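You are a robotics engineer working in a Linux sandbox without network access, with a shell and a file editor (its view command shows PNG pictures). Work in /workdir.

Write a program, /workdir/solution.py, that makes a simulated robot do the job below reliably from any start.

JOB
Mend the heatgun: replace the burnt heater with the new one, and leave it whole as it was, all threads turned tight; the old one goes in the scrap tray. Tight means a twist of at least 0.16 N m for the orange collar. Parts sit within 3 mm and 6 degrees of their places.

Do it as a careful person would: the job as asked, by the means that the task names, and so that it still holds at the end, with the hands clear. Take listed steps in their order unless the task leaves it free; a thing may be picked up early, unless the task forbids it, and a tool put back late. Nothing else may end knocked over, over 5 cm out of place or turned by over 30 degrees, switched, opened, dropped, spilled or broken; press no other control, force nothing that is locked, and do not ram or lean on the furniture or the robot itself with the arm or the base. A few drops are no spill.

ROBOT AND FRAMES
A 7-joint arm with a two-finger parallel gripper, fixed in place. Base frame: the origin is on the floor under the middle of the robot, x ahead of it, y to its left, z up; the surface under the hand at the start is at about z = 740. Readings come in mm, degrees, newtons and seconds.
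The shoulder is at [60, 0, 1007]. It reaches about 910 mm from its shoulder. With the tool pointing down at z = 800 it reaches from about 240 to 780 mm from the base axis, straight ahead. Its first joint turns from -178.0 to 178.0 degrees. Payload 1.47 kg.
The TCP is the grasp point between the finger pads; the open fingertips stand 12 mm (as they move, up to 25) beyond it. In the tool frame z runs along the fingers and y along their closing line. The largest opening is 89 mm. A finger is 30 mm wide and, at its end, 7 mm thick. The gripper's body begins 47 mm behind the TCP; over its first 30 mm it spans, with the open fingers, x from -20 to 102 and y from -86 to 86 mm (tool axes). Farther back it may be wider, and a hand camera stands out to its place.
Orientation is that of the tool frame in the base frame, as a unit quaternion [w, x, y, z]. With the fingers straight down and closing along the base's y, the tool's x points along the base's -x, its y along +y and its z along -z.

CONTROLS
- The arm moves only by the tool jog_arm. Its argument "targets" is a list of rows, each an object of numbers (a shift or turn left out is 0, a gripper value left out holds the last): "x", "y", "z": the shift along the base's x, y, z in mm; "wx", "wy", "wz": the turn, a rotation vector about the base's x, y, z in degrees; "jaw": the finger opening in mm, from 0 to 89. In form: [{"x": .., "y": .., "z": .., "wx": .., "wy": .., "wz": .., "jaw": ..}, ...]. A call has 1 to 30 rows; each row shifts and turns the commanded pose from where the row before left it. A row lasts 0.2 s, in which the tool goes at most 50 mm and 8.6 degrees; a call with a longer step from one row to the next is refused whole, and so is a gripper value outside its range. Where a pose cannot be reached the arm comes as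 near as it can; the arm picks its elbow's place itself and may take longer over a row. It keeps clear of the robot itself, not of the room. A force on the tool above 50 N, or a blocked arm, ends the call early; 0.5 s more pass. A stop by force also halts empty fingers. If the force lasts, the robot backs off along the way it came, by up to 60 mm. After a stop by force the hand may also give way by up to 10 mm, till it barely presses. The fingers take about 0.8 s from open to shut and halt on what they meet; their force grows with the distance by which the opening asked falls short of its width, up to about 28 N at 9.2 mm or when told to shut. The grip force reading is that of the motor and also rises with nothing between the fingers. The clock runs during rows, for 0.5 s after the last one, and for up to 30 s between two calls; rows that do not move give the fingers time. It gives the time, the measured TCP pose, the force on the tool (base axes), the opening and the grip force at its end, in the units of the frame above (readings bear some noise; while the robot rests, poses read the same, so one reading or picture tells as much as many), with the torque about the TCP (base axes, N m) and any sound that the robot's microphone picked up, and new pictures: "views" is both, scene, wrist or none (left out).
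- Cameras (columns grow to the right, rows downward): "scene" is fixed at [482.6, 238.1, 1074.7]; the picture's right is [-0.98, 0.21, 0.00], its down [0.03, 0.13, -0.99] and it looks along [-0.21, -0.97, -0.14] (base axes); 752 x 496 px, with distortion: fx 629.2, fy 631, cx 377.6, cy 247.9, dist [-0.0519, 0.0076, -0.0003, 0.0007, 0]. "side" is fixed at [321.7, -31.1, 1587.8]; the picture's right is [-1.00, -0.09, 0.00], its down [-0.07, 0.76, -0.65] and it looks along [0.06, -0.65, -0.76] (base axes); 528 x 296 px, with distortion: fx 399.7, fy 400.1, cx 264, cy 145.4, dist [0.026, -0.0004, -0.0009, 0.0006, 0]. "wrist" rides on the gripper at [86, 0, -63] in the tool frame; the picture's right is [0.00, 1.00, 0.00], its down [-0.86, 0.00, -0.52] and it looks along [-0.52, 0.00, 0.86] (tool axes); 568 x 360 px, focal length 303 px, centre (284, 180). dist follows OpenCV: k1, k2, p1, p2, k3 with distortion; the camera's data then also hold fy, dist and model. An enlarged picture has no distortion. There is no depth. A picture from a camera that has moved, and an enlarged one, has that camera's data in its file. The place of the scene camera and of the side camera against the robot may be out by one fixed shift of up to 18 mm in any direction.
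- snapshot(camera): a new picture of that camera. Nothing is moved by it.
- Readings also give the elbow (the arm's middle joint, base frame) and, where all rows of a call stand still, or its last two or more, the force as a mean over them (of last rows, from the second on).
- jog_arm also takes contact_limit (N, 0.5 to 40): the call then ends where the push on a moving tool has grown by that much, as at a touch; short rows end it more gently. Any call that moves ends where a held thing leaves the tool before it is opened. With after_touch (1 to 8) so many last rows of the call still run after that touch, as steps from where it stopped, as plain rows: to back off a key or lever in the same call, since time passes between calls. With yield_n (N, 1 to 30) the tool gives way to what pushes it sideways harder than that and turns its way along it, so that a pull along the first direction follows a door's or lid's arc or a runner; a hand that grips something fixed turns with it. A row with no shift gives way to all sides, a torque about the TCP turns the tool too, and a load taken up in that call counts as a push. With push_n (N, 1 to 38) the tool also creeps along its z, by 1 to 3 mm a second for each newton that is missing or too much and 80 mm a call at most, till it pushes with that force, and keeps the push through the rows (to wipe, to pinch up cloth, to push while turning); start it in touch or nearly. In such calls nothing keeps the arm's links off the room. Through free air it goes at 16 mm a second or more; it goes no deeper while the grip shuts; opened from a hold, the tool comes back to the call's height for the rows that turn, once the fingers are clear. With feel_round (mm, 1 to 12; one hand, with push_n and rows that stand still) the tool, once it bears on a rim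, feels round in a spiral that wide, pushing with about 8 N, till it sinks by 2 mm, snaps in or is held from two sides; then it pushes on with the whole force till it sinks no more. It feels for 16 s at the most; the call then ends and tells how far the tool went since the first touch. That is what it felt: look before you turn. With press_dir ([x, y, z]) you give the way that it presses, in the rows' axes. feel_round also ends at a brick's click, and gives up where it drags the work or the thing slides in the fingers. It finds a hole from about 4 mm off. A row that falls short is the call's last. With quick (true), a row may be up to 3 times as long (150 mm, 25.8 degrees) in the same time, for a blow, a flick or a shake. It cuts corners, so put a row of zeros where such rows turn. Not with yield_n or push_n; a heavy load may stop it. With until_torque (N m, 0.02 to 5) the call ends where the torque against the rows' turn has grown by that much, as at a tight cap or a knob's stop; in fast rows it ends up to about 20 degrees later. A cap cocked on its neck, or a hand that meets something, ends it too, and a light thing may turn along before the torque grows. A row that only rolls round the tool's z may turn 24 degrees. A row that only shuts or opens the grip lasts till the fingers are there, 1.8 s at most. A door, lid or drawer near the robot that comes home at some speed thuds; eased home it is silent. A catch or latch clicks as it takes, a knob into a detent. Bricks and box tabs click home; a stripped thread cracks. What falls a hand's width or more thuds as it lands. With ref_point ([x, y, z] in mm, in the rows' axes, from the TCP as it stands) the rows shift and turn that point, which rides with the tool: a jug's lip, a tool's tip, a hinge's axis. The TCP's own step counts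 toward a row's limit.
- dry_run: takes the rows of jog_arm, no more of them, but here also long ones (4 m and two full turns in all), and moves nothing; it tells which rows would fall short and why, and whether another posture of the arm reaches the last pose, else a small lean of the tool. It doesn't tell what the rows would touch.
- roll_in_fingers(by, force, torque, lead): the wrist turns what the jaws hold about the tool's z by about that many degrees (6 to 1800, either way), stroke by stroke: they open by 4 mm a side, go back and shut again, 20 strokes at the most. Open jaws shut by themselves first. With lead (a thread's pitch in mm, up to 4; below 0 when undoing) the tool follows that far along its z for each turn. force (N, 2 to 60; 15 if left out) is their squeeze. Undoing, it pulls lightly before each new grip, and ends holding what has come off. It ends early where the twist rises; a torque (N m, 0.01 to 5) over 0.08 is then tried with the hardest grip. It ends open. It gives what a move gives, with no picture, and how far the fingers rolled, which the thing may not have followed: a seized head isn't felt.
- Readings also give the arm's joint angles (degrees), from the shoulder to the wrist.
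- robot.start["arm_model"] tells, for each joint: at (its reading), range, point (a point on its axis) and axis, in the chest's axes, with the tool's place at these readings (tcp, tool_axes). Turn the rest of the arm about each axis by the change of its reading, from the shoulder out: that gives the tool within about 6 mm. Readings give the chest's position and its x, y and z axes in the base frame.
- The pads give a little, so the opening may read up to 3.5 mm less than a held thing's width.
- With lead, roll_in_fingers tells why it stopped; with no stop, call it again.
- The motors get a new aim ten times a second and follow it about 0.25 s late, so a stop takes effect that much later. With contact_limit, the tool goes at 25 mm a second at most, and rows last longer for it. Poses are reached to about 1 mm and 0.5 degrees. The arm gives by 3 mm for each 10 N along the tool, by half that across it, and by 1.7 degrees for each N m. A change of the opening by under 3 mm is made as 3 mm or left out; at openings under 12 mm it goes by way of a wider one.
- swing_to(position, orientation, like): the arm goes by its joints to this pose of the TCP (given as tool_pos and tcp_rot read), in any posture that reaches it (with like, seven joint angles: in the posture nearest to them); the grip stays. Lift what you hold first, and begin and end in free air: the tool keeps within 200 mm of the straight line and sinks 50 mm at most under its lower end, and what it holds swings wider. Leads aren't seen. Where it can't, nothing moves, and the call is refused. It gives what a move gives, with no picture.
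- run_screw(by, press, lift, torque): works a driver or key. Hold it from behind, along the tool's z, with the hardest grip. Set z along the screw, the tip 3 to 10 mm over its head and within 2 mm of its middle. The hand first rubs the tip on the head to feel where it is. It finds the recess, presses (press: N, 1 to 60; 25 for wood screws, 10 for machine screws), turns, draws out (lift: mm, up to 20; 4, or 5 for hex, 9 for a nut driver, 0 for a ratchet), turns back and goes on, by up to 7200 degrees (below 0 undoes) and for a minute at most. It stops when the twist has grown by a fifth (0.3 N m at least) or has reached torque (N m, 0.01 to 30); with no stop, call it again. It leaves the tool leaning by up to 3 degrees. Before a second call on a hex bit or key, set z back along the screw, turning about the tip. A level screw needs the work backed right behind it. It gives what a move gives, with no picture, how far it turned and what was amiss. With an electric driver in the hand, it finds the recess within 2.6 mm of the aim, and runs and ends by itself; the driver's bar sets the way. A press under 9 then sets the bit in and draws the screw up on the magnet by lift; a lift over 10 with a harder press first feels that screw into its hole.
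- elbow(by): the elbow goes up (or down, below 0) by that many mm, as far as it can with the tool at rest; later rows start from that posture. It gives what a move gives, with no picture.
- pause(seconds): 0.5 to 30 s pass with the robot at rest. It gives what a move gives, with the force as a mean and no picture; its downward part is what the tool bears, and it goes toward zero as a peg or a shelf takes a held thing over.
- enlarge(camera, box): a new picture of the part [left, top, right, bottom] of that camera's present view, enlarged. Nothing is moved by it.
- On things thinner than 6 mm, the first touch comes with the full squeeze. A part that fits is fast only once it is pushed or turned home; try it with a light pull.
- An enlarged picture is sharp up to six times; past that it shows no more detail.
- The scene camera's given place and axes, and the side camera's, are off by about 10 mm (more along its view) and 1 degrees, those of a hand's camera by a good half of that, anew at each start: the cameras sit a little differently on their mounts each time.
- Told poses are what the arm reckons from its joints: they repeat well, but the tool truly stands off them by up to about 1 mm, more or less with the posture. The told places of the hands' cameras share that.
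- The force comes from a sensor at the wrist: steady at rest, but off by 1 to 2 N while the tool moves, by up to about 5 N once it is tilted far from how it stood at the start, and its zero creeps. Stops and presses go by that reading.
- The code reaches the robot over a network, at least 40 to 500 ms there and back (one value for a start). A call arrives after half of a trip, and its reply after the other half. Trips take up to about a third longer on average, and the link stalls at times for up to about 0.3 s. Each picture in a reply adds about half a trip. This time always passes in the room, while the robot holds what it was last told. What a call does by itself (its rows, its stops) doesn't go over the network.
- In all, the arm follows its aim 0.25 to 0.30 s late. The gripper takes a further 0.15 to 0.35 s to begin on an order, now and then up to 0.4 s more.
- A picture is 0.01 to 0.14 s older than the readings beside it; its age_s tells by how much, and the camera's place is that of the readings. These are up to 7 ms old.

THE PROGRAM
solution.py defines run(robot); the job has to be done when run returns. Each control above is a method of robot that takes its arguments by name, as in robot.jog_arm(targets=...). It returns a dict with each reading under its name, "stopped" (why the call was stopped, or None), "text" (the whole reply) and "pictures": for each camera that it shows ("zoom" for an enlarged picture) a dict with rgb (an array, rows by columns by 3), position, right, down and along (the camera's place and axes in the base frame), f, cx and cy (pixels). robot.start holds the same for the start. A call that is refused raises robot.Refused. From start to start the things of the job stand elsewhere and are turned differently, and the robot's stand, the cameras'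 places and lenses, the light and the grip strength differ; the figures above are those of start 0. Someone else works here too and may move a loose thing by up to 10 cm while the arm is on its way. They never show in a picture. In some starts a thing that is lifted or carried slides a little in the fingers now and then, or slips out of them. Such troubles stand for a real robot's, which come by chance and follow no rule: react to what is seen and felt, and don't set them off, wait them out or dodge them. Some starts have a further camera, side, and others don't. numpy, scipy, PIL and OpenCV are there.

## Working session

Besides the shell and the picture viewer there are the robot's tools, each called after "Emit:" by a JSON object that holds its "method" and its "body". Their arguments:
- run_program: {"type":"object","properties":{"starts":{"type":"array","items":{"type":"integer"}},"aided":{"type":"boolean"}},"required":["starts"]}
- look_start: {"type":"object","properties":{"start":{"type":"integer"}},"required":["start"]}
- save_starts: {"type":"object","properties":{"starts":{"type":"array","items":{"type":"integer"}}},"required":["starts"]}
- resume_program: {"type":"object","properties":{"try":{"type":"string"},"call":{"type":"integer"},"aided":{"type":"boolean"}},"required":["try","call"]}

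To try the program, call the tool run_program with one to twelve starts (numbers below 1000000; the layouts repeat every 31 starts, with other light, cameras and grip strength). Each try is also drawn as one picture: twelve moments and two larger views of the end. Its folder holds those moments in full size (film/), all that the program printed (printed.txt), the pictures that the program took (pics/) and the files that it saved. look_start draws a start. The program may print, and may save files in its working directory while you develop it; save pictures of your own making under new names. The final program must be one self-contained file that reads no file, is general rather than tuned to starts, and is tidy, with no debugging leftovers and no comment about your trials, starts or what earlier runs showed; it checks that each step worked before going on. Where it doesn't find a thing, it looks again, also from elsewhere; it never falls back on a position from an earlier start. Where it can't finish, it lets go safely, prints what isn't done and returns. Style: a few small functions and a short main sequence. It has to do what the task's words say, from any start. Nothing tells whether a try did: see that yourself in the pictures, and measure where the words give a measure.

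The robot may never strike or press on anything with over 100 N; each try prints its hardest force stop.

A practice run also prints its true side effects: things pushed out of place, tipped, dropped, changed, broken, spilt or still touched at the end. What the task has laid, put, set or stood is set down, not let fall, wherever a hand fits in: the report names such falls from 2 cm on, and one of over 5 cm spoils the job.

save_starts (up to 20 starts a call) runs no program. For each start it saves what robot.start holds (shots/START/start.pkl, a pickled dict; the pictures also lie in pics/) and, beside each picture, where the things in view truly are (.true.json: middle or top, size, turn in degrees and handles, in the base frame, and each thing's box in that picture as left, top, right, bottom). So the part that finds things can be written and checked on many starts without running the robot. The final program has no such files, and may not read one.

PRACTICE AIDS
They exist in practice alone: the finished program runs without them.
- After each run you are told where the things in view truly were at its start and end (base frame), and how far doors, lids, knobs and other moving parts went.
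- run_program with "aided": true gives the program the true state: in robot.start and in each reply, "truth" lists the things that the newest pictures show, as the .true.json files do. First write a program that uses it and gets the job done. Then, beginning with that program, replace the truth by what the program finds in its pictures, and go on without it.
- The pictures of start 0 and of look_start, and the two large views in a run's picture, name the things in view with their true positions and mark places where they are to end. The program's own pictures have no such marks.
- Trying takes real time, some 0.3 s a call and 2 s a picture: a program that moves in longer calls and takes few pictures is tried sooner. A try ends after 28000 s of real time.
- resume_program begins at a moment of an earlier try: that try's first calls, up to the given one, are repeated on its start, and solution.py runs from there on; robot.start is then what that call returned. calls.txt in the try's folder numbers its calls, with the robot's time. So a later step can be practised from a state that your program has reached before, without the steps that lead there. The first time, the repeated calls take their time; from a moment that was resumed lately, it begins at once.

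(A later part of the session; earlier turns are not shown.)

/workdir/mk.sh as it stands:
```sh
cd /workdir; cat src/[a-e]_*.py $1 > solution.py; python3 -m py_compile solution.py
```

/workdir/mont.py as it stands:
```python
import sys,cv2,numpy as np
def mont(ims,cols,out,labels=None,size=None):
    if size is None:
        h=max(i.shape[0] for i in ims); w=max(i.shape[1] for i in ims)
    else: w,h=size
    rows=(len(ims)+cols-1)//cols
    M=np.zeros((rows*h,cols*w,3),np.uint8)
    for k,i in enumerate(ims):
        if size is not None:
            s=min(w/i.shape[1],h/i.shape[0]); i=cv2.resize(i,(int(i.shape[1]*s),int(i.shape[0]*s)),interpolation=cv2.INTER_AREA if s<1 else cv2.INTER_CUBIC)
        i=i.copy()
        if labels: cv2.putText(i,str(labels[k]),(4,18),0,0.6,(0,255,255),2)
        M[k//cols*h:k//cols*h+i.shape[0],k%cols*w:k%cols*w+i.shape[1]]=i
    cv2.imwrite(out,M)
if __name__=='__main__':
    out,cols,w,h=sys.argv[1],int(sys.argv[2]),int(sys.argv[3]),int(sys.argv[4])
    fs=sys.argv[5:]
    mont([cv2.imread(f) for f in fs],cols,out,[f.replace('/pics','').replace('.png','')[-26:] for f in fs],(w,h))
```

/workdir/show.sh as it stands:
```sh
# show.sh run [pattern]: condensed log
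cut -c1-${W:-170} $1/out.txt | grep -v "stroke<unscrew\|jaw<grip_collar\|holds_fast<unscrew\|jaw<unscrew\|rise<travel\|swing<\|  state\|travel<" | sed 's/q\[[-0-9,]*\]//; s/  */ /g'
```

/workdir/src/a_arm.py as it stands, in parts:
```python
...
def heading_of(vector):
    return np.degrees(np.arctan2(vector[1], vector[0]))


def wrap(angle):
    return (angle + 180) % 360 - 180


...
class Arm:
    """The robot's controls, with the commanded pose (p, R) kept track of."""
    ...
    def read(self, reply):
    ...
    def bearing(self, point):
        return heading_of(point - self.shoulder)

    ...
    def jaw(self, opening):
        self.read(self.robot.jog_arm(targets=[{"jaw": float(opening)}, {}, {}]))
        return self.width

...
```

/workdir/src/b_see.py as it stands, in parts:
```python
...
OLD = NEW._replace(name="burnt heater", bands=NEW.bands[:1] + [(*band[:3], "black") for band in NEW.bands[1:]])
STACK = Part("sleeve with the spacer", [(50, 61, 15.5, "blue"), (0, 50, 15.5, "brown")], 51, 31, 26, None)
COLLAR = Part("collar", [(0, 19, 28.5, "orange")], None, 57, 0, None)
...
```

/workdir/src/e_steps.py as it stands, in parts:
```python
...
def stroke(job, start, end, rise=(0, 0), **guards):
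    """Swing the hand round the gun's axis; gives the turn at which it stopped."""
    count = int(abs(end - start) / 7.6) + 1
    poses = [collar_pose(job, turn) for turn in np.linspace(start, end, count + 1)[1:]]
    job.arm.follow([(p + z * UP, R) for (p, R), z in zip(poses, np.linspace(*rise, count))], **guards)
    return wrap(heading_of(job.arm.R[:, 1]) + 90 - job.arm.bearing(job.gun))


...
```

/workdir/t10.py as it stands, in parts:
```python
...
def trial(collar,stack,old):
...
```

View /workdir/v/a.png

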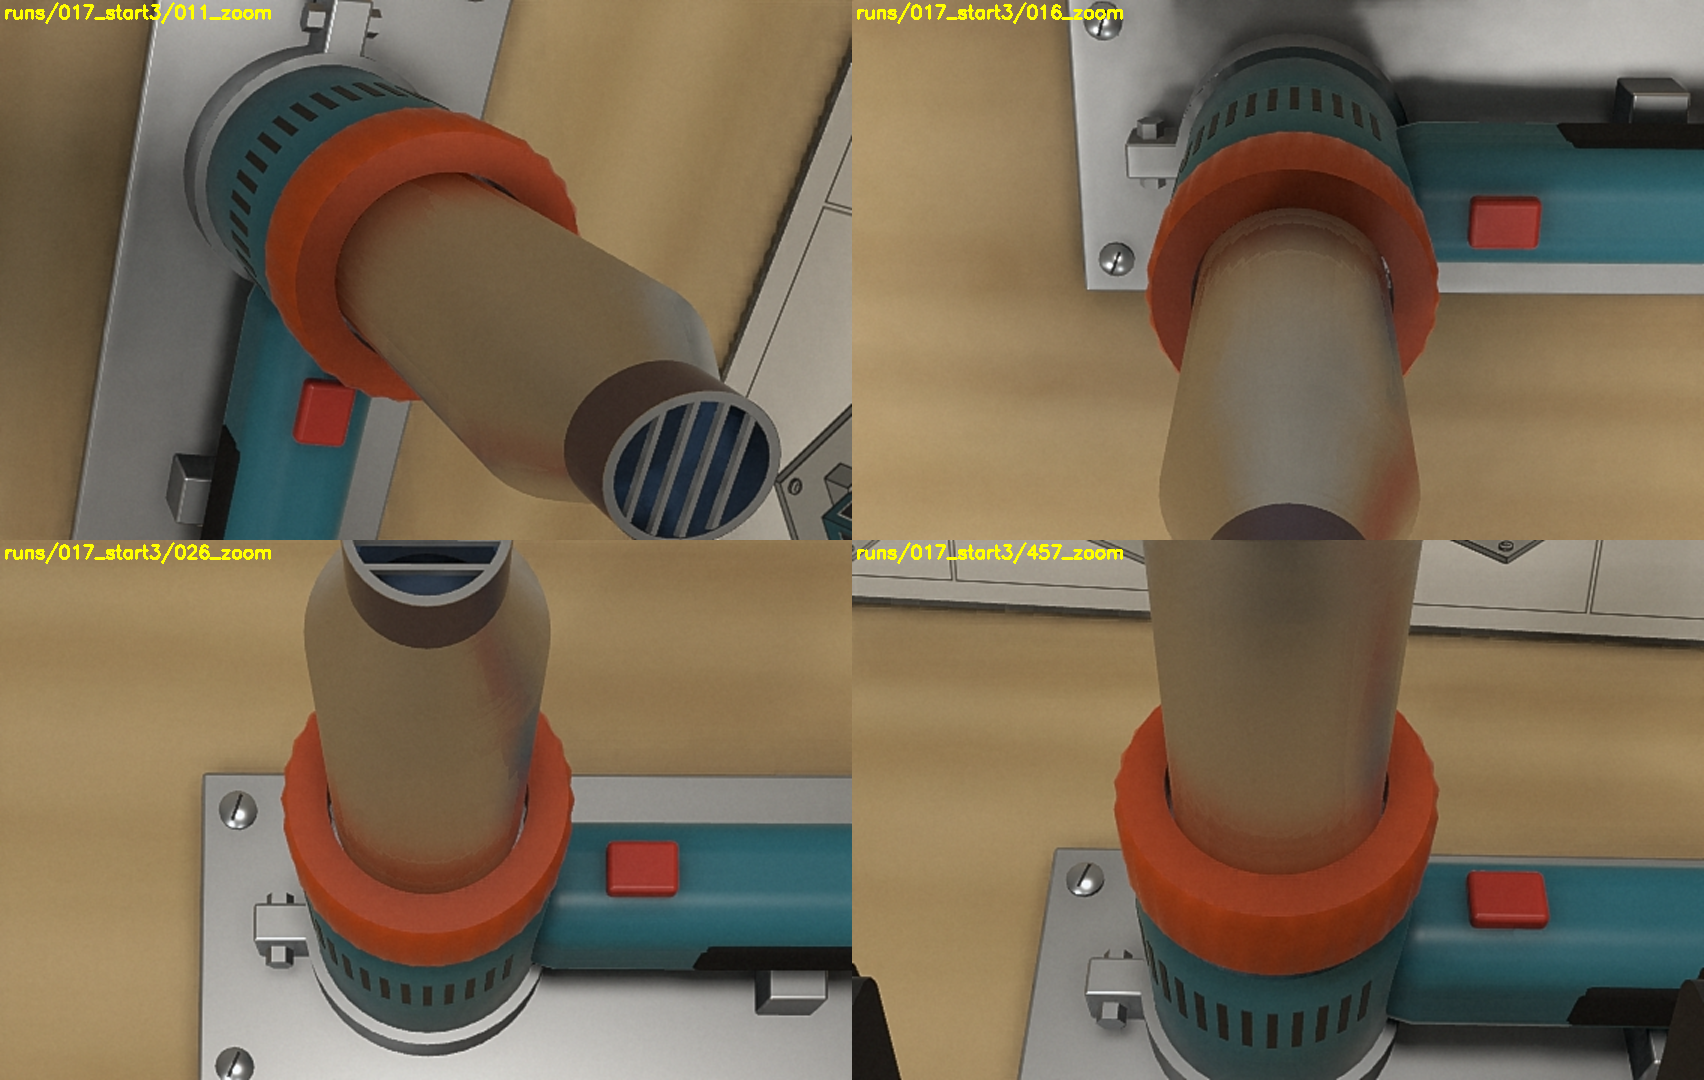

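```bash
cd /workdir && cat > t11.py <<'E'
from t10 import *
def H(rf,rc,top,z1=16): return OLD._replace(bands=[(0,10,8.5,'brass'),(10,z1,rf,'black'),(z1,top,rc,'black'),(top,75,3.7,'black')])
for c,st,old in (((-.7,17,28.5),(15.3,14.8),H(15,10,62.5)),((0,17,28.5),(15.2,14.5),H(15.2,9.8,62.5)),((-1,17.5,28.4),(15.2,15),H(15,10,63.5))):
    print(c,st,old.bands); trial(COLLAR._replace(bands=[(*c,'orange')]),STACK._replace(bands=[(50,61,st[0],'blue'),(0,50,st[1],'brown')]),old)
E
python3 t11.py; r=runs/017_start3; grep "fit0" $r/out.txt | grep "sight" | tail -4 | cut -c1-100;  python3 mont.py v/a.png 2 852 540 $r/fit012.jpg $r/fit013.jpg $r/fit015.jpg $r/fit016.jpg
```

```text
(-0.7, 17, 28.5) (15.3, 14.8) [(0, 10, 8.5, 'brass'), (10, 16, 15, 'black'), (16, 62.5, 10, 'black'), (62.5, 75, 3.7, 'black')]
 perp  [-0.03 -0.15  0.07 -0.06  0.04 -0.09  0.09  0.1   0.03 -0.16  0.75  1.07] 
  sd   [0.12 0.27 0.13 0.14 0.09 0.12 0.14 0.12 0.19 0.39 0.26 0.31] 
 along [-0.29  0.33 -1.24  0.34 -0.85 -0.38  0.91  0.27 -0.97 -1.   -2.48 -3.31] 
 score [0.78 0.59 0.56 0.56 0.56 0.59 0.45 0.58 0.61 0.48 0.6  0.54] mount [ 1.42  0.1   3.1  -0.1  -0.07  0.06]
(0, 17, 28.5) (15.2, 14.5) [(0, 10, 8.5, 'brass'), (10, 16, 15.2, 'black'), (16, 62.5, 9.8, 'black'), (62.5, 75, 3.7, 'black')]
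 perp  [ 0.02 -0.15  0.05  0.04  0.02 -0.08  0.08 -0.01 -0.01 -0.2   0.53  0.91] 
  sd   [0.11 0.26 0.13 0.14 0.1  0.13 0.15 0.12 0.19 0.36 0.24 0.23] 
 along [-0.25  0.75 -1.13  0.6  -0.67  0.06  1.04  0.72 -0.1  -1.06 -2.64 -4.11] 
 score [0.78 0.59 0.56 0.56 0.56 0.59 0.45 0.58 0.61 0.49 0.6  0.52] mount [ 1.41  0.36  3.06 -0.07 -0.07  0.06]
(-1, 17.5, 28.4) (15.2, 15) [(0, 10, 8.5, 'brass'), (10, 16, 15, 'black'), (16, 63.5, 10, 'black'), (63.5, 75, 3.7, 'black')]
 perp  [-0.01 -0.15  0.08 -0.01  0.05 -0.09  0.05  0.07  0.07 -0.07  0.97  1.51] 
  sd   [0.12 0.28 0.13 0.13 0.09 0.12 0.14 0.12 0.18 0.37 0.23 0.35] 
 along [ 0.43  0.21 -1.26  0.3  -0.82 -0.45  1.14  0.38 -0.48 -0.75 -3.83 -5.9 ] 
 score [0.78 0.59 0.56 0.56 0.56 0.59 0.45 0.58 0.6  0.47 0.6  0.53] mount [ 1.42  0.16  3.16 -0.09 -0.07  0.06]
  fit012 #139 sight sleeve with the spacer s0.57 foot[507.  449.8 833.5] moved[-1.1 -1.4 -0.5] turn0
  fit013 #143 sight sleeve with the spacer s0.42 foot[506.7 450.1 833.8] moved[-1.3 -1.  -0.2] turn0
  fit015 #159 sight burnt heater s0.66 foot[507.3 450.4 815.3] moved[-0.6 -0.6 -2.7] turn0.0 ERR [-0
  fit016 #164 sight burnt heater s0.53 foot[507.2 450.  815.8] moved[-0.7 -1.  -2.2] turn0.0 ERR [ 0
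```

View /workdir/v/a.png

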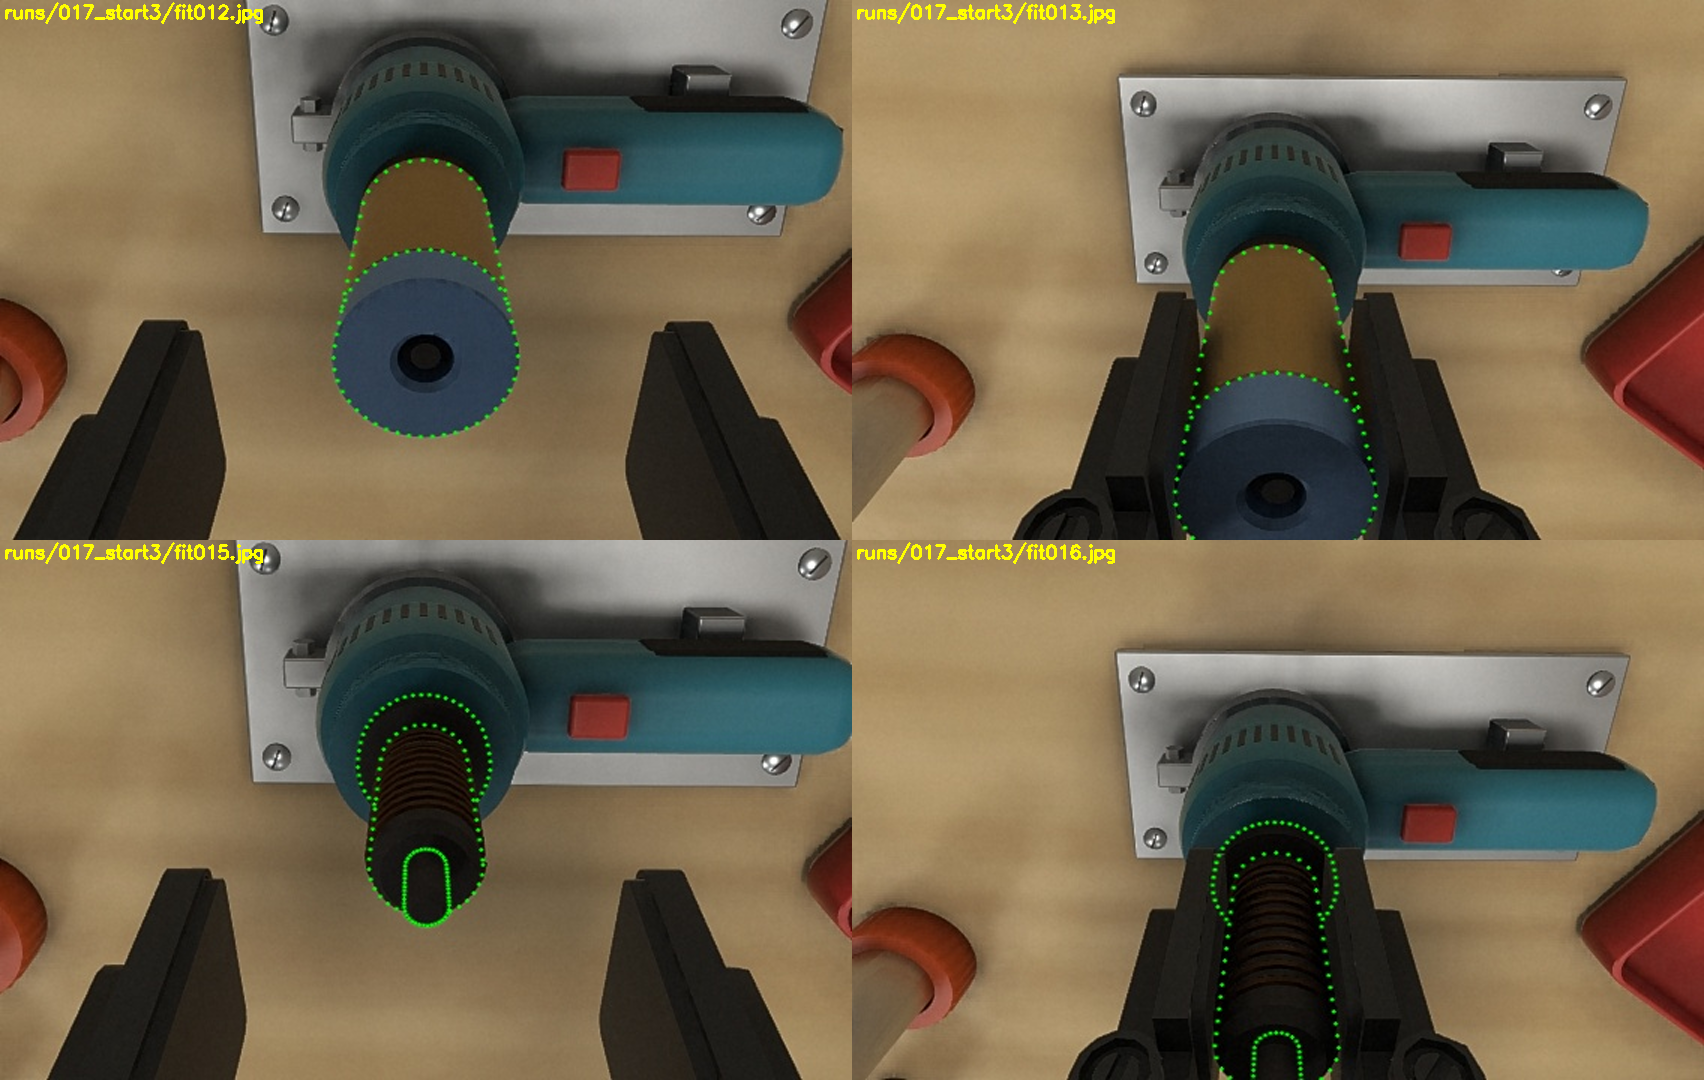

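```bash
cd /workdir && for s in 0 2 3 4 5; do echo == $s; grep -A5 "choose 44" runs/017_start$s/out.txt | sed 's/F\[.*w[0-9.]* q/q/' | cut -c1-110; done; for s in 2 3 4 5; do echo == $s; grep -B4 -A6 -m1 "stroke<twist" runs/017_start$s/out.txt | sed 's/q\[[-0-9,]*\]//' | cut -c1-130; grep -c "stroke<tighten" runs/017_start$s/out.txt; grep -c "holds_fast<unscrew" runs/017_start$s/out.txt; done
```

```text
== 0
  choose 44 ('5.0', array([ 124. , -671.1,  782.2]), 'head -0 lean 63', (36,))
   #172 302s swing<travel p[ 120.8 -634.9 1015.3] q[-107,13,27,130,16,-26,-18]   
   #173 304s travel<lay p[ 121.9 -635.5  842.5] q[-103,42,24,126,8,-50,-20]   
   #174 307s lay<scrap_old_heater p[ 123.5 -671.4  804.8] q[-101,51,21,116,7,-48,-20]   
   #175 308s lower<lay p[ 123.6 -671.3  792.2] q[-100,54,21,114,6,-49,-20]   
   #176 311s lower<lay p[ 123.8 -671.4  780.8] q[-100,56,20,113,5,-51,-20] STOP stopped in row 8: the force on
== 2
  choose 44 ('6.0', array([213.5, 508.1, 781.1]), 'head -30 lean 63', (36,))
   #177 343s swing<travel p[ 186.5  483.2 1015.1] q[26,-26,52,142,-82,16,115]   
   #178 345s travel<lay p[186.3 483.4 840.4] q[23,25,66,145,-124,64,143]   
   #179 347s lay<scrap_old_heater p[214.1 507.7 802.6] q[28,36,56,139,-133,68,142]   
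   #180 349s lower<lay p[213.2 507.8 790.7] q[29,38,55,138,-135,69,143]   
   #181 351s lower<lay p[213.3 508.4 780.3] q[31,40,54,138,-136,71,144] STOP stopped in row 8: the force on th
== 3
  choose 44 ('5.0', array([607. , 233.9, 781.5]), 'head -0 lean 63', (36,))
   #183 319s swing<travel p[ 571.4  220.3 1015.6] q[25,-1,-1,147,1,-30,-1]   
   #184 321s travel<lay p[573.7 219.5 840.5] q[24,34,0,143,0,-60,0]   
   #185 323s lay<scrap_old_heater p[607.  234.  803.5] q[23,44,0,133,0,-59,0]   
   #186 325s lower<lay p[606.9 234.1 791.8] q[23,46,0,132,0,-60,0]   
   #187 327s lower<lay p[608.1 234.2 780.2] q[23,48,0,130,0,-62,0] STOP stopped in row 8: the force on the too
== 4
  choose 44 ('5.0', array([ 554. , -367.3,  781.6]), 'head 0 lean 64', (36,))
   #172 339s swing<travel p[ 524.3 -345.5 1015.5] q[-31,3,-6,143,-1,-30,1]   
   #173 341s travel<lay p[ 524.3 -345.3  841.5] q[-36,36,-1,139,0,-58,1]   
   #174 343s lay<scrap_old_heater p[ 554.  -367.3  804.1] q[-36,45,-1,128,0,-58,1]   
   #175 344s lower<lay p[ 554.1 -367.   792.5] q[-36,48,-1,127,0,-59,1]   
   #176 347s lower<lay p[ 554.5 -367.2  781.1] q[-36,50,-1,126,0,-60,1] STOP stopped in row 8: the force on th
== 5
  choose 44 ('5.0', array([409.9, 613.8, 781.5]), 'head -0 lean 63', (36,))
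   #173 286s swing<travel p[ 391.5  582.5 1014.9] q[46,18,19,122,15,-24,-17]   
   #174 288s travel<lay p[391.5 581.6 841.1] q[46,44,18,119,7,-46,-16]   
   #175 289s lay<scrap_old_heater p[410.  613.7 803.1] q[48,54,17,108,6,-44,-17]   
   #176 290s lower<lay p[409.8 613.7 791.6] q[48,56,17,107,6,-45,-17]   
   #177 293s lower<lay p[409.8 614.1 780.2] q[49,58,16,106,5,-46,-17] STOP stopped in row 8: the force on the 
== 2
   #339 681s jaw<grip_collar p[ 45.7 622.5 841.5] F[ 1.6  1.5 -0.3] Tz-0.04 w57.2    
   #340 685s stroke<tighten_collar p[ 34.9 622.2 840.3] F[ 1.2 -0.8  1.5] Tz0.05 w57.6  STOP stopped in row 12: the torque grew by
   #341 687s jaw<tighten_collar p[ 35.  622.2 840.4] F[ 0.2 -0.9 -0.2] Tz0.13 w73.6    
   #342 689s jaw<grip_collar p[ 35.  622.1 840.4] F[-1.8 -1.8 -0.2] Tz0.12 w57.2    
   #343 690s stroke<twist p[ 34.9 622.1 840.4] F[-1.6 -2.3 -2.2] Tz0.33 w57.2    
   #344 691s stroke<twist p[ 34.9 622.3 840.4] F[ 0.9 -5.1 -2.2] Tz1.13 w57.6    
   #345 693s jaw<leave_collar p[ 35.1 622.3 840.4] F[ 0.2 -0.9 -0.3] Tz0.13 w73.6    
   #346 696s stroke<leave_collar p[ 40.7 620.2 841.2] F[ 0.  -0.6 -0.1] Tz0.02 w73.6    
   #347 698s leave_collar<tighten_collar p[ 43.2 539.9 894. ] F[-0.1 -0.4 -0.1] Tz0.00 w73.6    
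  fit029 #348 collar_height collar s0.59 foot[ 40.  627.6 816.8] moved[-0.  -0.  -5.2] turn0.0 ERR [-0.  -0.4 -2.7] tilt 0.0/0
  state 348 {'steel barrel': ([40.0, 628.0, 878.0], 0), 'heater': ([40.0, 628.0, 856.0], 0), 'orange collar': ([40.0, 628.0, 829.0
24
26
== 3
   #386 671s jaw<grip_collar p[507.9 443.1 842.1] F[-1.5 -1.4  0.6] Tz0.00 w57.7    
   #387 674s stroke<tighten_collar p[500.5 448.9 841.6] F[ 2.8 -0.1 -1.3] Tz0.12 w58.0  STOP stopped in row 11: the torque grew by
   #388 675s jaw<tighten_collar p[500.5 448.8 841.7] F[ 2.2 -2.2 -2.2] Tz0.37 w74.1    
   #389 678s jaw<grip_collar p[500.4 448.8 841.7] F[ 2.1 -2.3 -1.9] Tz0.38 w57.7    
   #390 678s stroke<twist p[500.3 448.9 841.7] F[ 2.4 -2.5 -2. ] Tz0.52 w57.7    
   #391 679s stroke<twist p[500.3 449.1 841.7] F[ 0.9 -4.7 -2.4] Tz0.52 w57.7    
   #392 680s stroke<twist p[500.3 449.2 841.7] F[ 2.3 -2.9 -1.9] Tz0.58 w57.7    
   #393 681s stroke<twist p[500.3 449.3 841.7] F[ 2.6 -3.4 -1.7] Tz0.55 w57.7    
   #394 682s stroke<twist p[500.2 449.4 841.7] F[ 2.7 -3.4 -2.1] Tz0.60 w57.7    
   #395 683s stroke<twist p[500.  449.9 841.7] F[ 2.8 -2.7 -2.1] Tz0.57 w57.7    
   #396 685s jaw<tighten_collar p[500.  450.  841.6] F[ 2.5 -1.7 -2.3] Tz0.28 w74.1    
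26
26
== 4
   #372 726s jaw<grip_collar p[ 672.4 -143.7  841.4] F[-1.4  0.2  0.7] Tz0.19 w57.2    
   #373 730s stroke<tighten_collar p[ 675.1 -135.8  841.3] F[-0.7 -3.4  4.9] Tz0.33 w56.8    
   #374 732s jaw<tighten_collar p[ 675.4 -134.4  840.1] F[ 0.8 -1.2  2.3] Tz-0.01 w74.4    
   #375 734s jaw<grip_collar p[ 674.2 -135.   840.2] F[-2.  -2.1  2.2] Tz0.05 w56.8    
   #376 735s stroke<twist p[ 674.3 -134.9  840.2] F[-5.  -2.8  2.3] Tz0.29 w56.8    
   #377 736s stroke<twist p[ 674.5 -135.1  840.2] F[-6.3 -3.3  1.7] Tz0.87 w56.8    
   #378 738s jaw<leave_collar p[ 674.5 -135.2  840.2] F[ 0.3 -1.   1.9] Tz0.02 w74.0    
   #379 740s stroke<leave_collar p[ 671.9 -138.9  841.1] F[ 0.8 -1.4  1.6] Tz0.15 w74.0    
   #380 742s leave_collar<tighten_collar p[ 593.3 -121.   893.9] F[ 0.6 -1.2  1.5] Tz0.13 w74.0    
  fit033 #381 collar_height collar s0.59 foot[ 679.2 -140.7  819.2] moved[-0.  -0.2 -2.8] turn0.0 ERR [ 1.2 -0.7 -0.3] tilt 0.0/0
  state 381 {'steel barrel': ([677.0, -140.0, 878.0], 0), 'heater': ([678.0, -140.0, 856.0], 0), 'orange collar': ([678.0, -140.0,
24
24
== 5
   #417 667s jaw<grip_collar p[ 95.7 622.6 841.6] F[ 0.6 -0.9 -0.8] Tz-0.06 w57.6    
   #418 670s stroke<tighten_collar p[ 85.6 623.1 841.3] F[ 1.8 -3.1  1.5] Tz0.48 w57.6    
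   #419 672s jaw<tighten_collar p[ 85.  623.7 839.6] F[ 0.6 -1.9 -1.6] Tz0.24 w73.9    
   #420 674s jaw<grip_collar p[ 85.3 622.8 839.6] F[ 0.8 -1.8 -1.8] Tz0.23 w57.6    
   #421 674s stroke<twist p[ 85.2 622.8 839.6] F[ 1.1 -2.6 -3.9] Tz0.36 w57.6    
   #422 675s stroke<twist p[ 85.3 623.  839.6] F[ 1.6 -3.9 -7.1] Tz0.63 w57.6    
   #423 678s jaw<leave_collar p[ 85.3 623.  839.6] F[ 0.6 -1.9 -1.5] Tz0.25 w73.5    
   #424 680s stroke<leave_collar p[ 90.8 620.7 842. ] F[ 0.8 -0.7 -1.1] Tz0.10 w73.5    
   #425 682s leave_collar<tighten_collar p[ 86.6 539.8 894.3] F[ 0.5 -1.1 -1.2] Tz0.07 w73.5    
  fit031 #426 collar_height collar s0.59 foot[ 90.8 628.1 816.9] moved[-0.1  0.  -5.1] turn0.0 ERR [ 0.8  0.1 -2.6] tilt 0.0/0
  state 426 {'steel barrel': ([91.0, 628.0, 878.0], 0), 'heater': ([90.0, 629.0, 856.0], 2), 'orange collar': ([90.0, 628.0, 829.0
24
24
```

```bash
cd /workdir && for s in 0 2 3 4 5; do echo == $s; grep  "fit0.*new heater s0.[2-9]\|check_hold\|from_bench " runs/017_start$s/out.txt | sed 's/foot\[[^]]*\]//; s/  */ /g' | cut -c1-130; grep "lower<feel_down\|lower<fit_new" runs/017_start$s/out.txt | awk '{print $1,$3,$4,$5,$6,$7}' | tr '\n' ';' | cut -c1-600; echo; done
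```

```text
== 0
 fit010 #28 resting_pose new heater s0.41 moved[-0.5 0. 0. ] turn0.5 ERR [ 2.2 -0.1 0.1] tilt 96.0/96
 fit011 #120 check_hold barrel with the collar s0.57 moved[-0.7 0.7 -2.7] turn0.7 ERR [ 0.5 1.6 -2.5] tilt 0.8/0
 fit014 #141 check_hold sleeve with the spacer s0.50 moved[-0.7 1. -0.8] turn0.4 ERR [ 0.1 1.9 -0.8] tilt 0.2/0
 fit017 #171 check_hold burnt heater s0.57 moved[ 0.2 1.7 -0.6] turn2.9 ERR [ 1.3 -0.6 -0.1] tilt 16.4/20
 fit019 #183 resting_pose new heater s0.40 moved[-0.2 0.3 0. ] turn0.5 ERR [1.6 0.7 0.1] tilt 96.0/96
 fit020 #187 take_lying new heater s0.46 moved[-1.1 0.4 0. ] turn0.1 ERR [0.5 1. 0.1] tilt 96.0/96
 fit021 #203 resting_pose new heater s0.43 moved[ 0.4 -0.6 0. ] turn0.4 ERR [0.4 0.9 0.1] tilt 96.0/96
 fit022 #207 take_lying new heater s0.37 moved[ 0.2 -0. 0. ] turn0.0 ERR [0.6 0.9 0.1] tilt 96.0/96
 fit023 #223 resting_pose new heater s0.43 moved[ 0.4 -0.6 0. ] turn1.7 ERR [1. 0.6 0.1] tilt 96.0/96
 fit024 #227 take_lying new heater s0.37 moved[-0. 0.3 0. ] turn0.1 ERR [1.1 0.9 0.1] tilt 96.0/96
 fit025 #243 resting_pose new heater s0.43 moved[ 0.3 -0.7 0. ] turn2.3 ERR [1.1 0.8 0.1] tilt 96.0/96
 fit026 #247 take_lying new heater s0.37 moved[-0.1 0.3 0. ] turn0.3 ERR [0.8 1. 0.1] tilt 96.0/96

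== 2
 fit010 #28 resting_pose new heater s0.45 moved[ 0.1 -1.3 0. ] turn1.0 ERR [-0.1 1.6 0.1] tilt 96.0/96
 fit011 #126 check_hold barrel with the collar s0.56 moved[ 0.2 -1.6 -1.8] turn0.5 ERR [-0.1 -0.8 -1.9] tilt 0.5/0
 fit014 #149 check_hold sleeve with the spacer s0.43 moved[-0.1 -0.7 -0.5] turn0.5 ERR [-0.6 -1.7 -0.7] tilt 0.3/0
 fit017 #176 check_hold burnt heater s0.54 moved[-0.7 -1. 0.6] turn3.2 ERR [-0.3 -0.1 0.9] tilt 8.5/12
 fit019 #188 resting_pose new heater s0.45 moved[ 0.1 -0.8 0. ] turn0.9 ERR [-0.1 0.3 0.1] tilt 96.0/96
 fit020 #192 take_lying new heater s0.41 moved[-0.1 1.3 0. ] turn0.3 ERR [0. 1.6 0.1] tilt 96.0/96
 fit021 #201 check_hold new heater s0.36 moved[-0.2 -1.1 -2.6] turn1.3 ERR [ 0.1 -0.7 -3.9] tilt 1.0/0
 fit022 #203 check_hold new heater s0.36 moved[0.2 0.2 0.1] turn0.2 ERR [-0.1 -0.1 -4.3] tilt 0.3/1
 fit024 #248 take_from_bench sleeve with the spacer s0.50 moved[ 0.2 -0.3 0. ] turn0.0 ERR [ 0. -1. 0.] tilt 0.0/0
 #249 465s take_upright<take_from_bench p[-66.8 430.7 835.9] F[ 0.3 -0.1 -0.1] Tz0.03 w48.4 q[98,3,8,141,-1,26,1] 
 #250 468s take_upright<take_from_bench p[-67. 430.3 791.2] F[ 0.3 -0.1 -0.6] Tz0.03 w48.4 q[104,10,2,142,-2,18,1] 
 fit025 #256 check_hold sleeve with the spacer s0.36 moved[ -0.2 3.4 -21.1] turn3.7 ERR [-51. 189.5 163. ] tilt 4.1/90
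 fit027 #269 take_from_bench barrel with the collar s0.52 moved[-0. -0. 0.] turn0.0 ERR [0.2 0.5 0. ] tilt 0.0/0
 #270 503s take_upright<take_from_bench p[-102.6 533.2 875. ] F[ 0.3 0. -0.1] Tz0.02 w56.4 q[97,16,10,115,-4,38,3] 
 #271 507s take_upright<take_from_bench p[-102.7 534.1 805.4] F[ 0.3 0. -0.1] Tz0.03 w56.4 q[100,24,7,118,-6,29,4] 
 fit028 #280 check_hold barrel with the collar s0.58 moved[-0.4 0.1 -2.4] turn0.5 ERR [-0.4 -0. -2.2] tilt 0.6/0
#205 lower<fit_new_heater p[ 41.1 608.5 870.2];#258 lower<feel_down p[ 39.8 629.9 916.6];#259 lower<feel_down p[ 40.1 629.6 905.;#285 lower<feel_down p[ 40.4 627.8 906.2];#286 lower<feel_down p[ 40.3 628.1 893.4];

== 3
 fit010 #28 resting_pose new heater s0.48 moved[0.6 0.2 0. ] turn4.8 ERR [2.1 0. 0.1] tilt 96.0/96
 fit011 #129 check_hold barrel with the collar s0.52 moved[-0.4 -1. -3.1] turn0.5 ERR [ 0.1 -1.6 -2.9] tilt 0.5/0
 fit014 #149 check_hold sleeve with the spacer s0.41 moved[-0.1 -0.7 -1.2] turn0.7 ERR [-0. -1.5 -1. ] tilt 0.7/0
 fit017 #182 check_hold burnt heater s0.52 moved[-1.4 -1.1 -0.5] turn3.7 ERR [0.3 0.3 0.2] tilt 20.9/25
 fit019 #194 resting_pose new heater s0.41 moved[ 0.2 -0.1 0. ] turn4.8 ERR [ 0.3 -0.5 0.1] tilt 96.0/96
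 fit020 #198 take_lying new heater s0.55 moved[-0.4 -0.2 0. ] turn0.0 ERR [-0.2 -0.7 0.1] tilt 96.0/96
 fit023 #216 resting_pose new heater s0.45 moved[0.5 0.1 0. ] turn3.1 ERR [ 0. -0.1 0.1] tilt 96.0/96
 fit024 #220 take_lying new heater s0.29 moved[ 0.2 -1. 0. ] turn0.0 ERR [ 0.2 -1.1 0.1] tilt 96.0/96
 fit025 #228 check_hold new heater s0.37 moved[-0.2 -0.5 -2. ] turn0.7 ERR [ 0.8 -0.4 -2.8] tilt 0.8/0
 fit026 #230 check_hold new heater s0.37 moved[-0.2 0.2 -1.7] turn0.6 ERR [ 1.1 -0.8 -3.7] tilt 0.6/1
 fit028 #278 take_from_bench sleeve with the spacer s0.48 moved[-0. -0.3 0. ] turn0.0 ERR [-0.2 -0.4 0. ] tilt 0.0/0
 #279 458s take_upright<take_from_bench p[220.1 453.6 836.5] F[0.3 0. 0.6] Tz0.00 w48.4 q[66,8,4,134,-1,28,1] 
 #280 461s take_upright<take_from_bench p[220.3 453.5 790.8] F[-0.1 -0.2 0.3] Tz0.00 w48.4 q[70,14,1,135,0,20,0] 
 fit029 #289 check_hold sleeve with the spacer s0.39 moved[-0.1 -0.1 -0.5] turn0.4 ERR [-0.5 -1.1 -0.3] tilt 0.5/0
 fit031 #313 take_from_bench barrel with the collar s0.50 moved[0.2 1. 0. ] turn0.0 ERR [-0. -0.2 0. ] tilt 0.0/0
 #314 504s take_upright<take_from_bench p[314. 501.9 875.1] F[0.1 0.3 0.5] Tz-0.01 w56.1 q[61,17,3,114,-1,39,1] 
 #315 508s take_upright<take_from_bench p[314.3 501.8 804.9] F[0.5 0. 0.1] Tz0.01 w56.1 q[60,24,3,116,-2,29,1] 
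 fit032 #321 check_hold barrel with the collar s0.54 moved[-0.3 -0.2 -2.9] turn0.1 ERR [-0.3 -0.4 -2.9] tilt 0.3/0
#232 lower<fit_new_heater p[494.3 436.8 871.8] F[;#294 lower<feel_down p[508.5 451.5 930.4] F[;#297 lower<feel_down p[509.5 452.3 927.7] F[;#302 lower<feel_down p[508.2 450.5 897.6] F[0.6;#303 lower<feel_down p[508.2 450.6 887.2] F[0.9;#323 lower<feel_down p[508.8 451.5 945.3] F[;#327 lower<feel_down p[509.7 452.4 946.8] F[;#332 lower<feel_down p[507.3 450.3 905.9] F[;#333 lower<feel_down p[507.6 450.6 893.8] F[0.2;

== 4
 fit010 #28 resting_pose new heater s0.47 moved[ 3.8 -3.2 0. ] turn6.1 ERR [ 2. -2.4 0.1] tilt 96.0/96
 fit011 #120 check_hold barrel with the collar s0.53 moved[-0.5 -0.1 -2.7] turn0.5 ERR [ 0.2 -0.1 -2.7] tilt 0.3/0
 fit014 #143 check_hold sleeve with the spacer s0.41 moved[-0.8 0.3 -1. ] turn0.4 ERR [ 0.5 0.8 -0.5] tilt 0.3/0
 fit017 #171 check_hold burnt heater s0.50 moved[-1.3 1.3 -0.5] turn3.8 ERR [ 1.8 -0.5 0.7] tilt 12.3/16
 fit018 #182 resting_pose new heater s0.46 moved[-0.3 0. 0. ] turn3.8 ERR [ 1.1 -1.5 0.1] tilt 96.0/96
 fit019 #186 take_lying new heater s0.50 moved[-0.4 0.8 0. ] turn0.1 ERR [ 0.6 -0.7 0.1] tilt 96.0/96
 fit022 #204 resting_pose new heater s0.43 moved[0.8 0.3 0. ] turn4.1 ERR [0.5 0.3 0.1] tilt 96.0/96
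 fit023 #208 take_lying new heater s0.27 moved[ 0. -1. 0.] turn0.3 ERR [ 0.6 -0.5 0.1] tilt 96.0/96
 fit024 #216 check_hold new heater s0.37 moved[-0.7 -0.6 -2.7] turn0.7 ERR [ 1.6 -0.5 -1. ] tilt 0.4/0
 fit025 #218 check_hold new heater s0.37 moved[ 0.4 1.8 -0.3] turn0.5 ERR [ 1.6 -0.1 -1.7] tilt 0.4/1
 fit027 #271 take_from_bench sleeve with the spacer s0.49 moved[-0.3 -0. 0. ] turn0.0 ERR [1. 1. 0.] tilt 0.0/0
 #272 504s take_upright<take_from_bench p[518.9 84.4 835.7] F[ 0.6 -0.5 -0.1] Tz0.01 w48.4 q[10,6,1,138,0,27,0] 
 #273 507s take_upright<take_from_bench p[519.2 84.3 791. ] F[ 0.8 -0.5 0.3] Tz0.00 w48.4 q[10,12,1,138,-1,19,1] 
 fit028 #279 check_hold sleeve with the spacer s0.40 moved[-0.3 0.2 -0.3] turn0.4 ERR [-0.3 -0.1 0.4] tilt 0.4/0
 fit031 #304 take_from_bench barrel with the collar s0.53 moved[0.4 0.1 0. ] turn0.0 ERR [ 2.7 -0.1 0. ] tilt 0.0/0
 #305 556s take_upright<take_from_bench p[620.6 51.3 874.7] F[ 0.6 -0.3 0. ] Tz0.01 w56.0 q[-2,17,8,114,-4,39,3] 
 #306 560s take_upright<take_from_bench p[620.2 51.6 804.8] F[ 0.5 -0.3 0.2] Tz0.01 w56.0 q[-2,25,7,116,-6,29,5] 
 fit032 #313 check_hold barrel with the collar s0.53 moved[-1.2 0.8 -2.9] turn0.3 ERR [ 0.9 -0.2 -2.9] tilt 0.2/0
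#220 lower<fit_new_heater p[ 660. -136.6 873.8];#284 lower<feel_down p[ 680. -140.6 928.6];#289 lower<feel_down p[ 680.7 -141.2 928.;#292 lower<feel_down p[ 679.4 -140.5 895.1];#293 lower<feel_down p[ 679.4 -140.6 885.9];#318 lower<feel_down p[ 680.8 -141.2 906.7];#319 lower<feel_down p[ 680.7 -141.1 896.;

== 5
 fit010 #119 check_hold barrel with the collar s0.58 moved[ 0.4 -0.9 -2.9] turn0.2 ERR [ 1.2 -0.1 -3.2] tilt 0.3/0
 fit013 #142 check_hold sleeve with the spacer s0.55 moved[ 0.3 -0.9 -0.8] turn0.5 ERR [ 1. -0.8 -0.7] tilt 0.3/0
 fit016 #172 check_hold burnt heater s0.54 moved[-1. -1.6 -0.1] turn3.7 ERR [ 0.9 -0. 0.2] tilt 18.4/22
 fit019 #185 resting_pose new heater s0.35 moved[-6. 1.9 0. ] turn6.7 ERR [2.6 0.7 0.1] tilt 96.0/96
 fit020 #189 take_lying new heater s0.50 moved[-1.3 -0.7 0. ] turn0.6 ERR [1.1 0.3 0.1] tilt 96.0/96
 fit021 #205 resting_pose new heater s0.47 moved[0.4 0.6 0. ] turn1.2 ERR [ 0.4 -0. 0.1] tilt 96.0/96
 fit022 #209 take_lying new heater s0.30 moved[-0.4 0.2 0. ] turn0.1 ERR [0. 0.2 0.1] tilt 96.0/96
 fit023 #217 check_hold new heater s0.37 moved[ 0.3 -1. -2.4] turn1.2 ERR [ 1.1 -0.2 -3.1] tilt 1.4/0
 fit024 #219 check_hold new heater s0.37 moved[-0. 0.3 -0.8] turn0.3 ERR [ 0.9 0.5 -3.2] tilt 0.2/1
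 fit026 #262 take_from_bench sleeve with the spacer s0.50 moved[ 0.4 -0.5 0. ] turn0.0 ERR [ 0.4 -1.1 0. ] tilt 0.0/0
 #263 418s take_upright<take_from_bench p[ 10.8 507.3 836.1] F[-0.3 -0.1 0. ] Tz-0.02 w48.5 q[91,13,5,128,-2,30,1] 
 #264 421s take_upright<take_from_bench p[ 11.3 506.9 790.8] F[-0.1 0.2 0. ] Tz-0.02 w48.5 q[91,19,4,129,-3,23,2] 
 fit027 #270 check_hold sleeve with the spacer s0.52 moved[-0. 0.1 0.1] turn0.3 ERR [ 1.1 -0.6 -0.5] tilt 0.3/0
 fit029 #287 take_from_bench barrel with the collar s0.51 moved[-0.8 0.5 0. ] turn0.0 ERR [0.5 0.6 0. ] tilt 0.0/0
 #288 453s take_upright<take_from_bench p[-88.7 543.8 874.9] F[-0.3 0. -0.4] Tz-0.03 w56.0 q[114,18,-9,114,4,39,-3] 
 #289 456s take_upright<take_from_bench p[-88.8 543.5 804.8] F[ 0.4 -0.3 -0.2] Tz0.00 w56.0 q[112,25,-7,116,6,30,-4] 
 fit030 #295 check_hold barrel with the collar s0.59 moved[ 0.1 -0.8 -2.9] turn0.0 ERR [ 0.2 -0.8 -2.7] tilt 0.3/0
#221 lower<fit_new_heater p[ 89.8 607.9 871.2];#272 lower<feel_down p[ 91. 628.2 928.3];#276 lower<feel_down p[ 90.6 629.1 895.4];#277 lower<feel_down p[ 90.7 629. 885.4];#297 lower<feel_down p[ 90.9 629.1 943.8];#302 lower<feel_down p[ 90.7 630.8 943.4];#306 lower<feel_down p[ 90.5 628.3 943.6];#311 lower<feel_down p[ 89.5 629.3 943.1];#315 lower<feel_down p[ 92.1 629.3 942.7];#320 lower<feel_down p[ 90.9 631.6 909.;#324 lower<feel_down p[ 91. 631.9 908.7];#329 lower<feel_down p[ 91.3 633.1 908.3];#334 lower<feel_down p[ 91. 630.3 909.8];#339 lower<feel_down p[ 89. 631.6 909.7];#343 lower<fee
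```

```bash
cd /workdir && sh show.sh runs/017_start5 | sed -n '/#295 /,/STEP tighten/p' | grep -v "feel_down<put\|settle" | cut -c1-90; cat > ex/brk.py <<'E'

class _J: pass
def run(robot):
    np.set_printoptions(precision=1,suppress=True)
    arm=Arm.__new__(Arm); arm.robot=robot; arm.shoulder=np.array([60,0,1007.]); arm.read(robot.start); arm.p,arm.R=arm.tcp,arm.axes
    job=_J(); job.arm=arm; job.gun=np.array([90.85,628.1,828])
    turn=wrap(heading_of(arm.R[:,1])+90-arm.bearing(job.gun))
    arm.jaw(74); turn=stroke(job,turn,-20); arm.jaw(0); t0=arm.torque[2]; out=[]
    for i in range(16):
        turn=stroke(job,turn,turn+.7); out.append('%.2f'%(arm.torque[2]-t0))
    a=arm.torque[2]; arm.jaw(74); print(' '.join(out),'| rel',a-arm.torque[2],'drift',arm.torque[2]-t0)
E
sh mk.sh ex/brk.py
```

```text
 fit030 #295 check_hold barrel with the collar s0.59 foot[ 91.3 627.5 912.3] moved[ 0.1 -0
 #296 466s carry_over<put_on p[ 90.5 629.1 982.9] F[ 0.2 -0.3 -1.3] Tz-0.01 w37.6 
 #297 468s lower<feel_down p[ 90.9 629.1 943.8] F[-0.2 0.2 -0.1] Tz-0.02 w37.6 STOP stoppe
 #302 472s lower<feel_down p[ 90.7 630.8 943.4] F[ 0.3 0.1 -0.6] Tz0.00 w37.6 STOP stopped
 #306 476s lower<feel_down p[ 90.5 628.3 943.6] F[ 0. 0.1 -1.3] Tz-0.02 w37.6 STOP stopped
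 #311 480s lower<feel_down p[ 89.5 629.3 943.1] F[ 0.1 -0.1 0.1] Tz-0.01 w37.6 STOP stoppe
 #315 483s lower<feel_down p[ 92.1 629.3 942.7] F[ 0.1 -0.3 -0.2] Tz-0.02 w37.6 STOP stopp
 #320 489s lower<feel_down p[ 90.9 631.6 909. ] F[-0.1 0.5 -0.1] Tz-0.02 w37.6 STOP stoppe
 #324 492s lower<feel_down p[ 91. 631.9 908.7] F[0.1 0.3 0. ] Tz-0.02 w37.6 STOP stopped i
 #329 497s lower<feel_down p[ 91.3 633.1 908.3] F[-0.3 -0.1 0.2] Tz-0.02 w37.6 STOP stoppe
 #334 501s lower<feel_down p[ 91. 630.3 909.8] F[-0.1 -0.1 0.1] Tz-0.03 w37.6 STOP stopped
 #339 506s lower<feel_down p[ 89. 631.6 909.7] F[ 1.2 -0.7 -0.4] Tz-0.01 w37.6 STOP stoppe
 #343 510s lower<feel_down p[ 92.4 631.4 908.7] F[-0.7 0.3 -1.3] Tz-0.02 w37.6 STOP stoppe
 #348 514s lower<feel_down p[ 90.2 634.3 907.8] F[ 0.2 -1.9 1.1] Tz-0.02 w37.6 
 #349 515s lower<feel_down p[ 90.1 634.3 907.7] F[ 0.2 -0.4 -0.1] Tz-0.01 w37.6 STOP stopp
 #354 520s lower<feel_down p[ 90.2 628.8 908.5] F[ 0.4 0. -0.7] Tz-0.01 w37.6 STOP stopped
 #358 525s lower<feel_down p[ 89.4 634.2 910.2] F[ 1.3 -0.8 -0.8] Tz0.00 w37.6 STOP stoppe
 #363 530s lower<feel_down p[ 92.3 629.4 905.1] F[-0.2 -0.2 -1. ] Tz-0.02 w37.6 
 #364 532s lower<feel_down p[ 92.2 629.2 893.1] F[-0.3 -0.1 0.1] Tz-0.01 w37.6 STOP stoppe
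 #365 534s jaw<let_go p[ 92.2 629.2 893.1] F[-0.2 0.1 -0.1] Tz-0.01 w54.0 
STEP tighten the collar call 365 t 534.3
```

Emit:
{"method": "resume_program", "body": {"try": "017_start5", "call": 419}}

```text
start 5: the program ran to its end; ended at 690 s after 20 calls; force stops 0; side effects: none; picture: runs/018_start5/film.png
truly, at the start (base frame, mm): steel barrel middle [90.0, 628.0, 878.0], turned 0.0 degrees; heater middle [431.0, 753.0, 753.0], turned -154.0 degrees; orange collar middle [90.0, 628.0, 829.0], turned 0.0 degrees; gun scrap top [412.0, 619.0, 744.0], turned -5.0 degrees
truly, at the end (base frame, mm): steel barrel middle [91.0, 628.0, 878.0], turned 1.0 degrees; heater middle [90.0, 629.0, 856.0], turned -72.0 degrees; orange collar middle [90.0, 628.0, 829.0], turned 14.0 degrees; burnt heater middle [408.0, 609.0, 757.0], turned -33.0 degrees; gun scrap top [412.0, 619.0, 744.0], turned -5.0 degrees; leaflet middle [130.0, 923.0, 873.0], turned 6.0 degrees; scrap tray middle [412.0, 619.0, 755.0], turned -5.0 degrees
-0.23 -0.26 -0.29 -0.29 -0.28 -0.29 -0.26 -0.28 -0.34 -0.26 -0.29 -0.23 -0.23 -0.19 -0.25 -0.22 | rel -0.24 drift 0.01999999999999999
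```

Emit:
{"method": "resume_program", "body": {"try": "017_start5", "call": 423}}

```text
start 5: the program ran to its end; ended at 697 s after 20 calls; force stops 0; side effects: none; picture: runs/019_start5/film.png
truly, at the start (base frame, mm): steel barrel middle [90.0, 628.0, 878.0], turned 0.0 degrees; heater middle [431.0, 753.0, 753.0], turned -154.0 degrees; orange collar middle [90.0, 628.0, 829.0], turned 0.0 degrees; gun scrap top [412.0, 619.0, 744.0], turned -5.0 degrees
truly, at the end (base frame, mm): steel barrel middle [91.0, 628.0, 878.0], turned 1.0 degrees; orange collar middle [90.0, 628.0, 829.0], turned 13.0 degrees; burnt heater middle [408.0, 609.0, 757.0], turned -33.0 degrees; gun scrap top [412.0, 619.0, 744.0], turned -5.0 degrees; leaflet middle [130.0, 923.0, 873.0], turned 6.0 degrees; scrap tray middle [412.0, 619.0, 755.0], turned -5.0 degrees
-0.11 -0.25 -0.21 -0.27 -0.29 -0.26 -0.32 -0.33 -0.33 -0.29 -0.32 -0.32 -0.29 -0.28 -0.27 -0.24 | rel -0.17 drift -0.07
```

```bash
cd /workdir && cat > ex/fr.py <<'E'

def run(robot):
    np.set_printoptions(precision=1,suppress=True)
    def P(r): print(r['time_s'],r['tool_pos'],r['wrist_force'],r['grip_width'],r['stopped'],[l for l in r['text'].split('\n') if 'feel' in l or 'went' in l or 'sank' in l])
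    for i in range(3):
        r=robot.jog_arm(targets=[{}]*10,push_n=8,feel_round=3,press_dir=[0,0,-1]); P(r)
        if r['tool_pos'][2]<896: break
    print(r['text'][:900])
    P(robot.jog_arm(targets=[{'jaw':54},{},{}]))
    P(robot.jog_arm(targets=[{'z':10}]*5))
E
sh mk.sh ex/fr.py
```

```text
(no output)
```

Emit:
{"method": "resume_program", "body": {"try": "017_start5", "call": 297}}

```text
start 5: the program ran to its end; ended at 481 s after 3 calls; force stops 0; side effects: none; picture: runs/020_start5/film.png
truly, at the start (base frame, mm): steel barrel middle [90.0, 628.0, 878.0], turned 0.0 degrees; heater middle [431.0, 753.0, 753.0], turned -154.0 degrees; orange collar middle [90.0, 628.0, 829.0], turned 0.0 degrees; gun scrap top [412.0, 619.0, 744.0], turned -5.0 degrees
truly, at the end (base frame, mm): blue spacer middle [88.0, 628.0, 890.0], turned 4.0 degrees; steel barrel middle [89.0, 628.0, 878.0], turned 5.0 degrees; heater middle [89.0, 628.0, 856.0], turned -72.0 degrees; orange collar middle [90.0, 628.0, 835.0], turned -13.0 degrees; burnt heater middle [408.0, 609.0, 757.0], turned -33.0 degrees; gun scrap top [412.0, 619.0, 744.0], turned -5.0 degrees; leaflet middle [130.0, 923.0, 873.0], turned 6.0 degrees; scrap tray middle [412.0, 619.0, 755.0], turned -5.0 degrees
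477.9 [88.2, 629.3, 893.4] [0.4, -0.7, 0.1] 37.6 stopped in row 10: it sank and bears again, or is held from two sides; the commanded pose is now the measured one ['the tool went since the first touch: [-2.4, -1.5, -49.8]', 'stopped in row 10: it sank and bears again, or is held from two sides; the commanded pose is now the measured one']
time_s: 477.9
tool_pos: [88.2, 629.3, 893.4]
tcp_rot: [-0.035, 0.72, 0.691, 0.056]
wrist_force: [0.4, -0.7, 0.1]
mean force: [0.16, -0.99, 3.92]
ft_torque: [0.03, -0.04, -0.01]
grip_width: 37.6
finger_force: 27.1
joint angles: [100.0, 30.0, -14.9, 91.5, 7.4, 52.1, -4.3]
elbow: [40.3, 189.8, 1235.1]
joints allow a turn about the tool's z of: [130.0, -190.0]
the tool went since the first touch: [-2.4, -1.5, -49.8]
chest position: [-0.1, -0.1, 1006.9]
chest axes: [[1.0, 0.0, 0.0], [0.0, 1.0, 0.0], [0.0, 0.0, 1.0]]
stopped in row 10: it sank and bears again, or is held from two sides; the commanded pose is now the measured one
479.7 [88.2, 629.3, 893.5] [-0.5, -0.2, -0.5] 53.6 None []
481.2 [88.3, 628.9, 943.3] [-0.3, -0.2, -0.4] 53.6 None []
```

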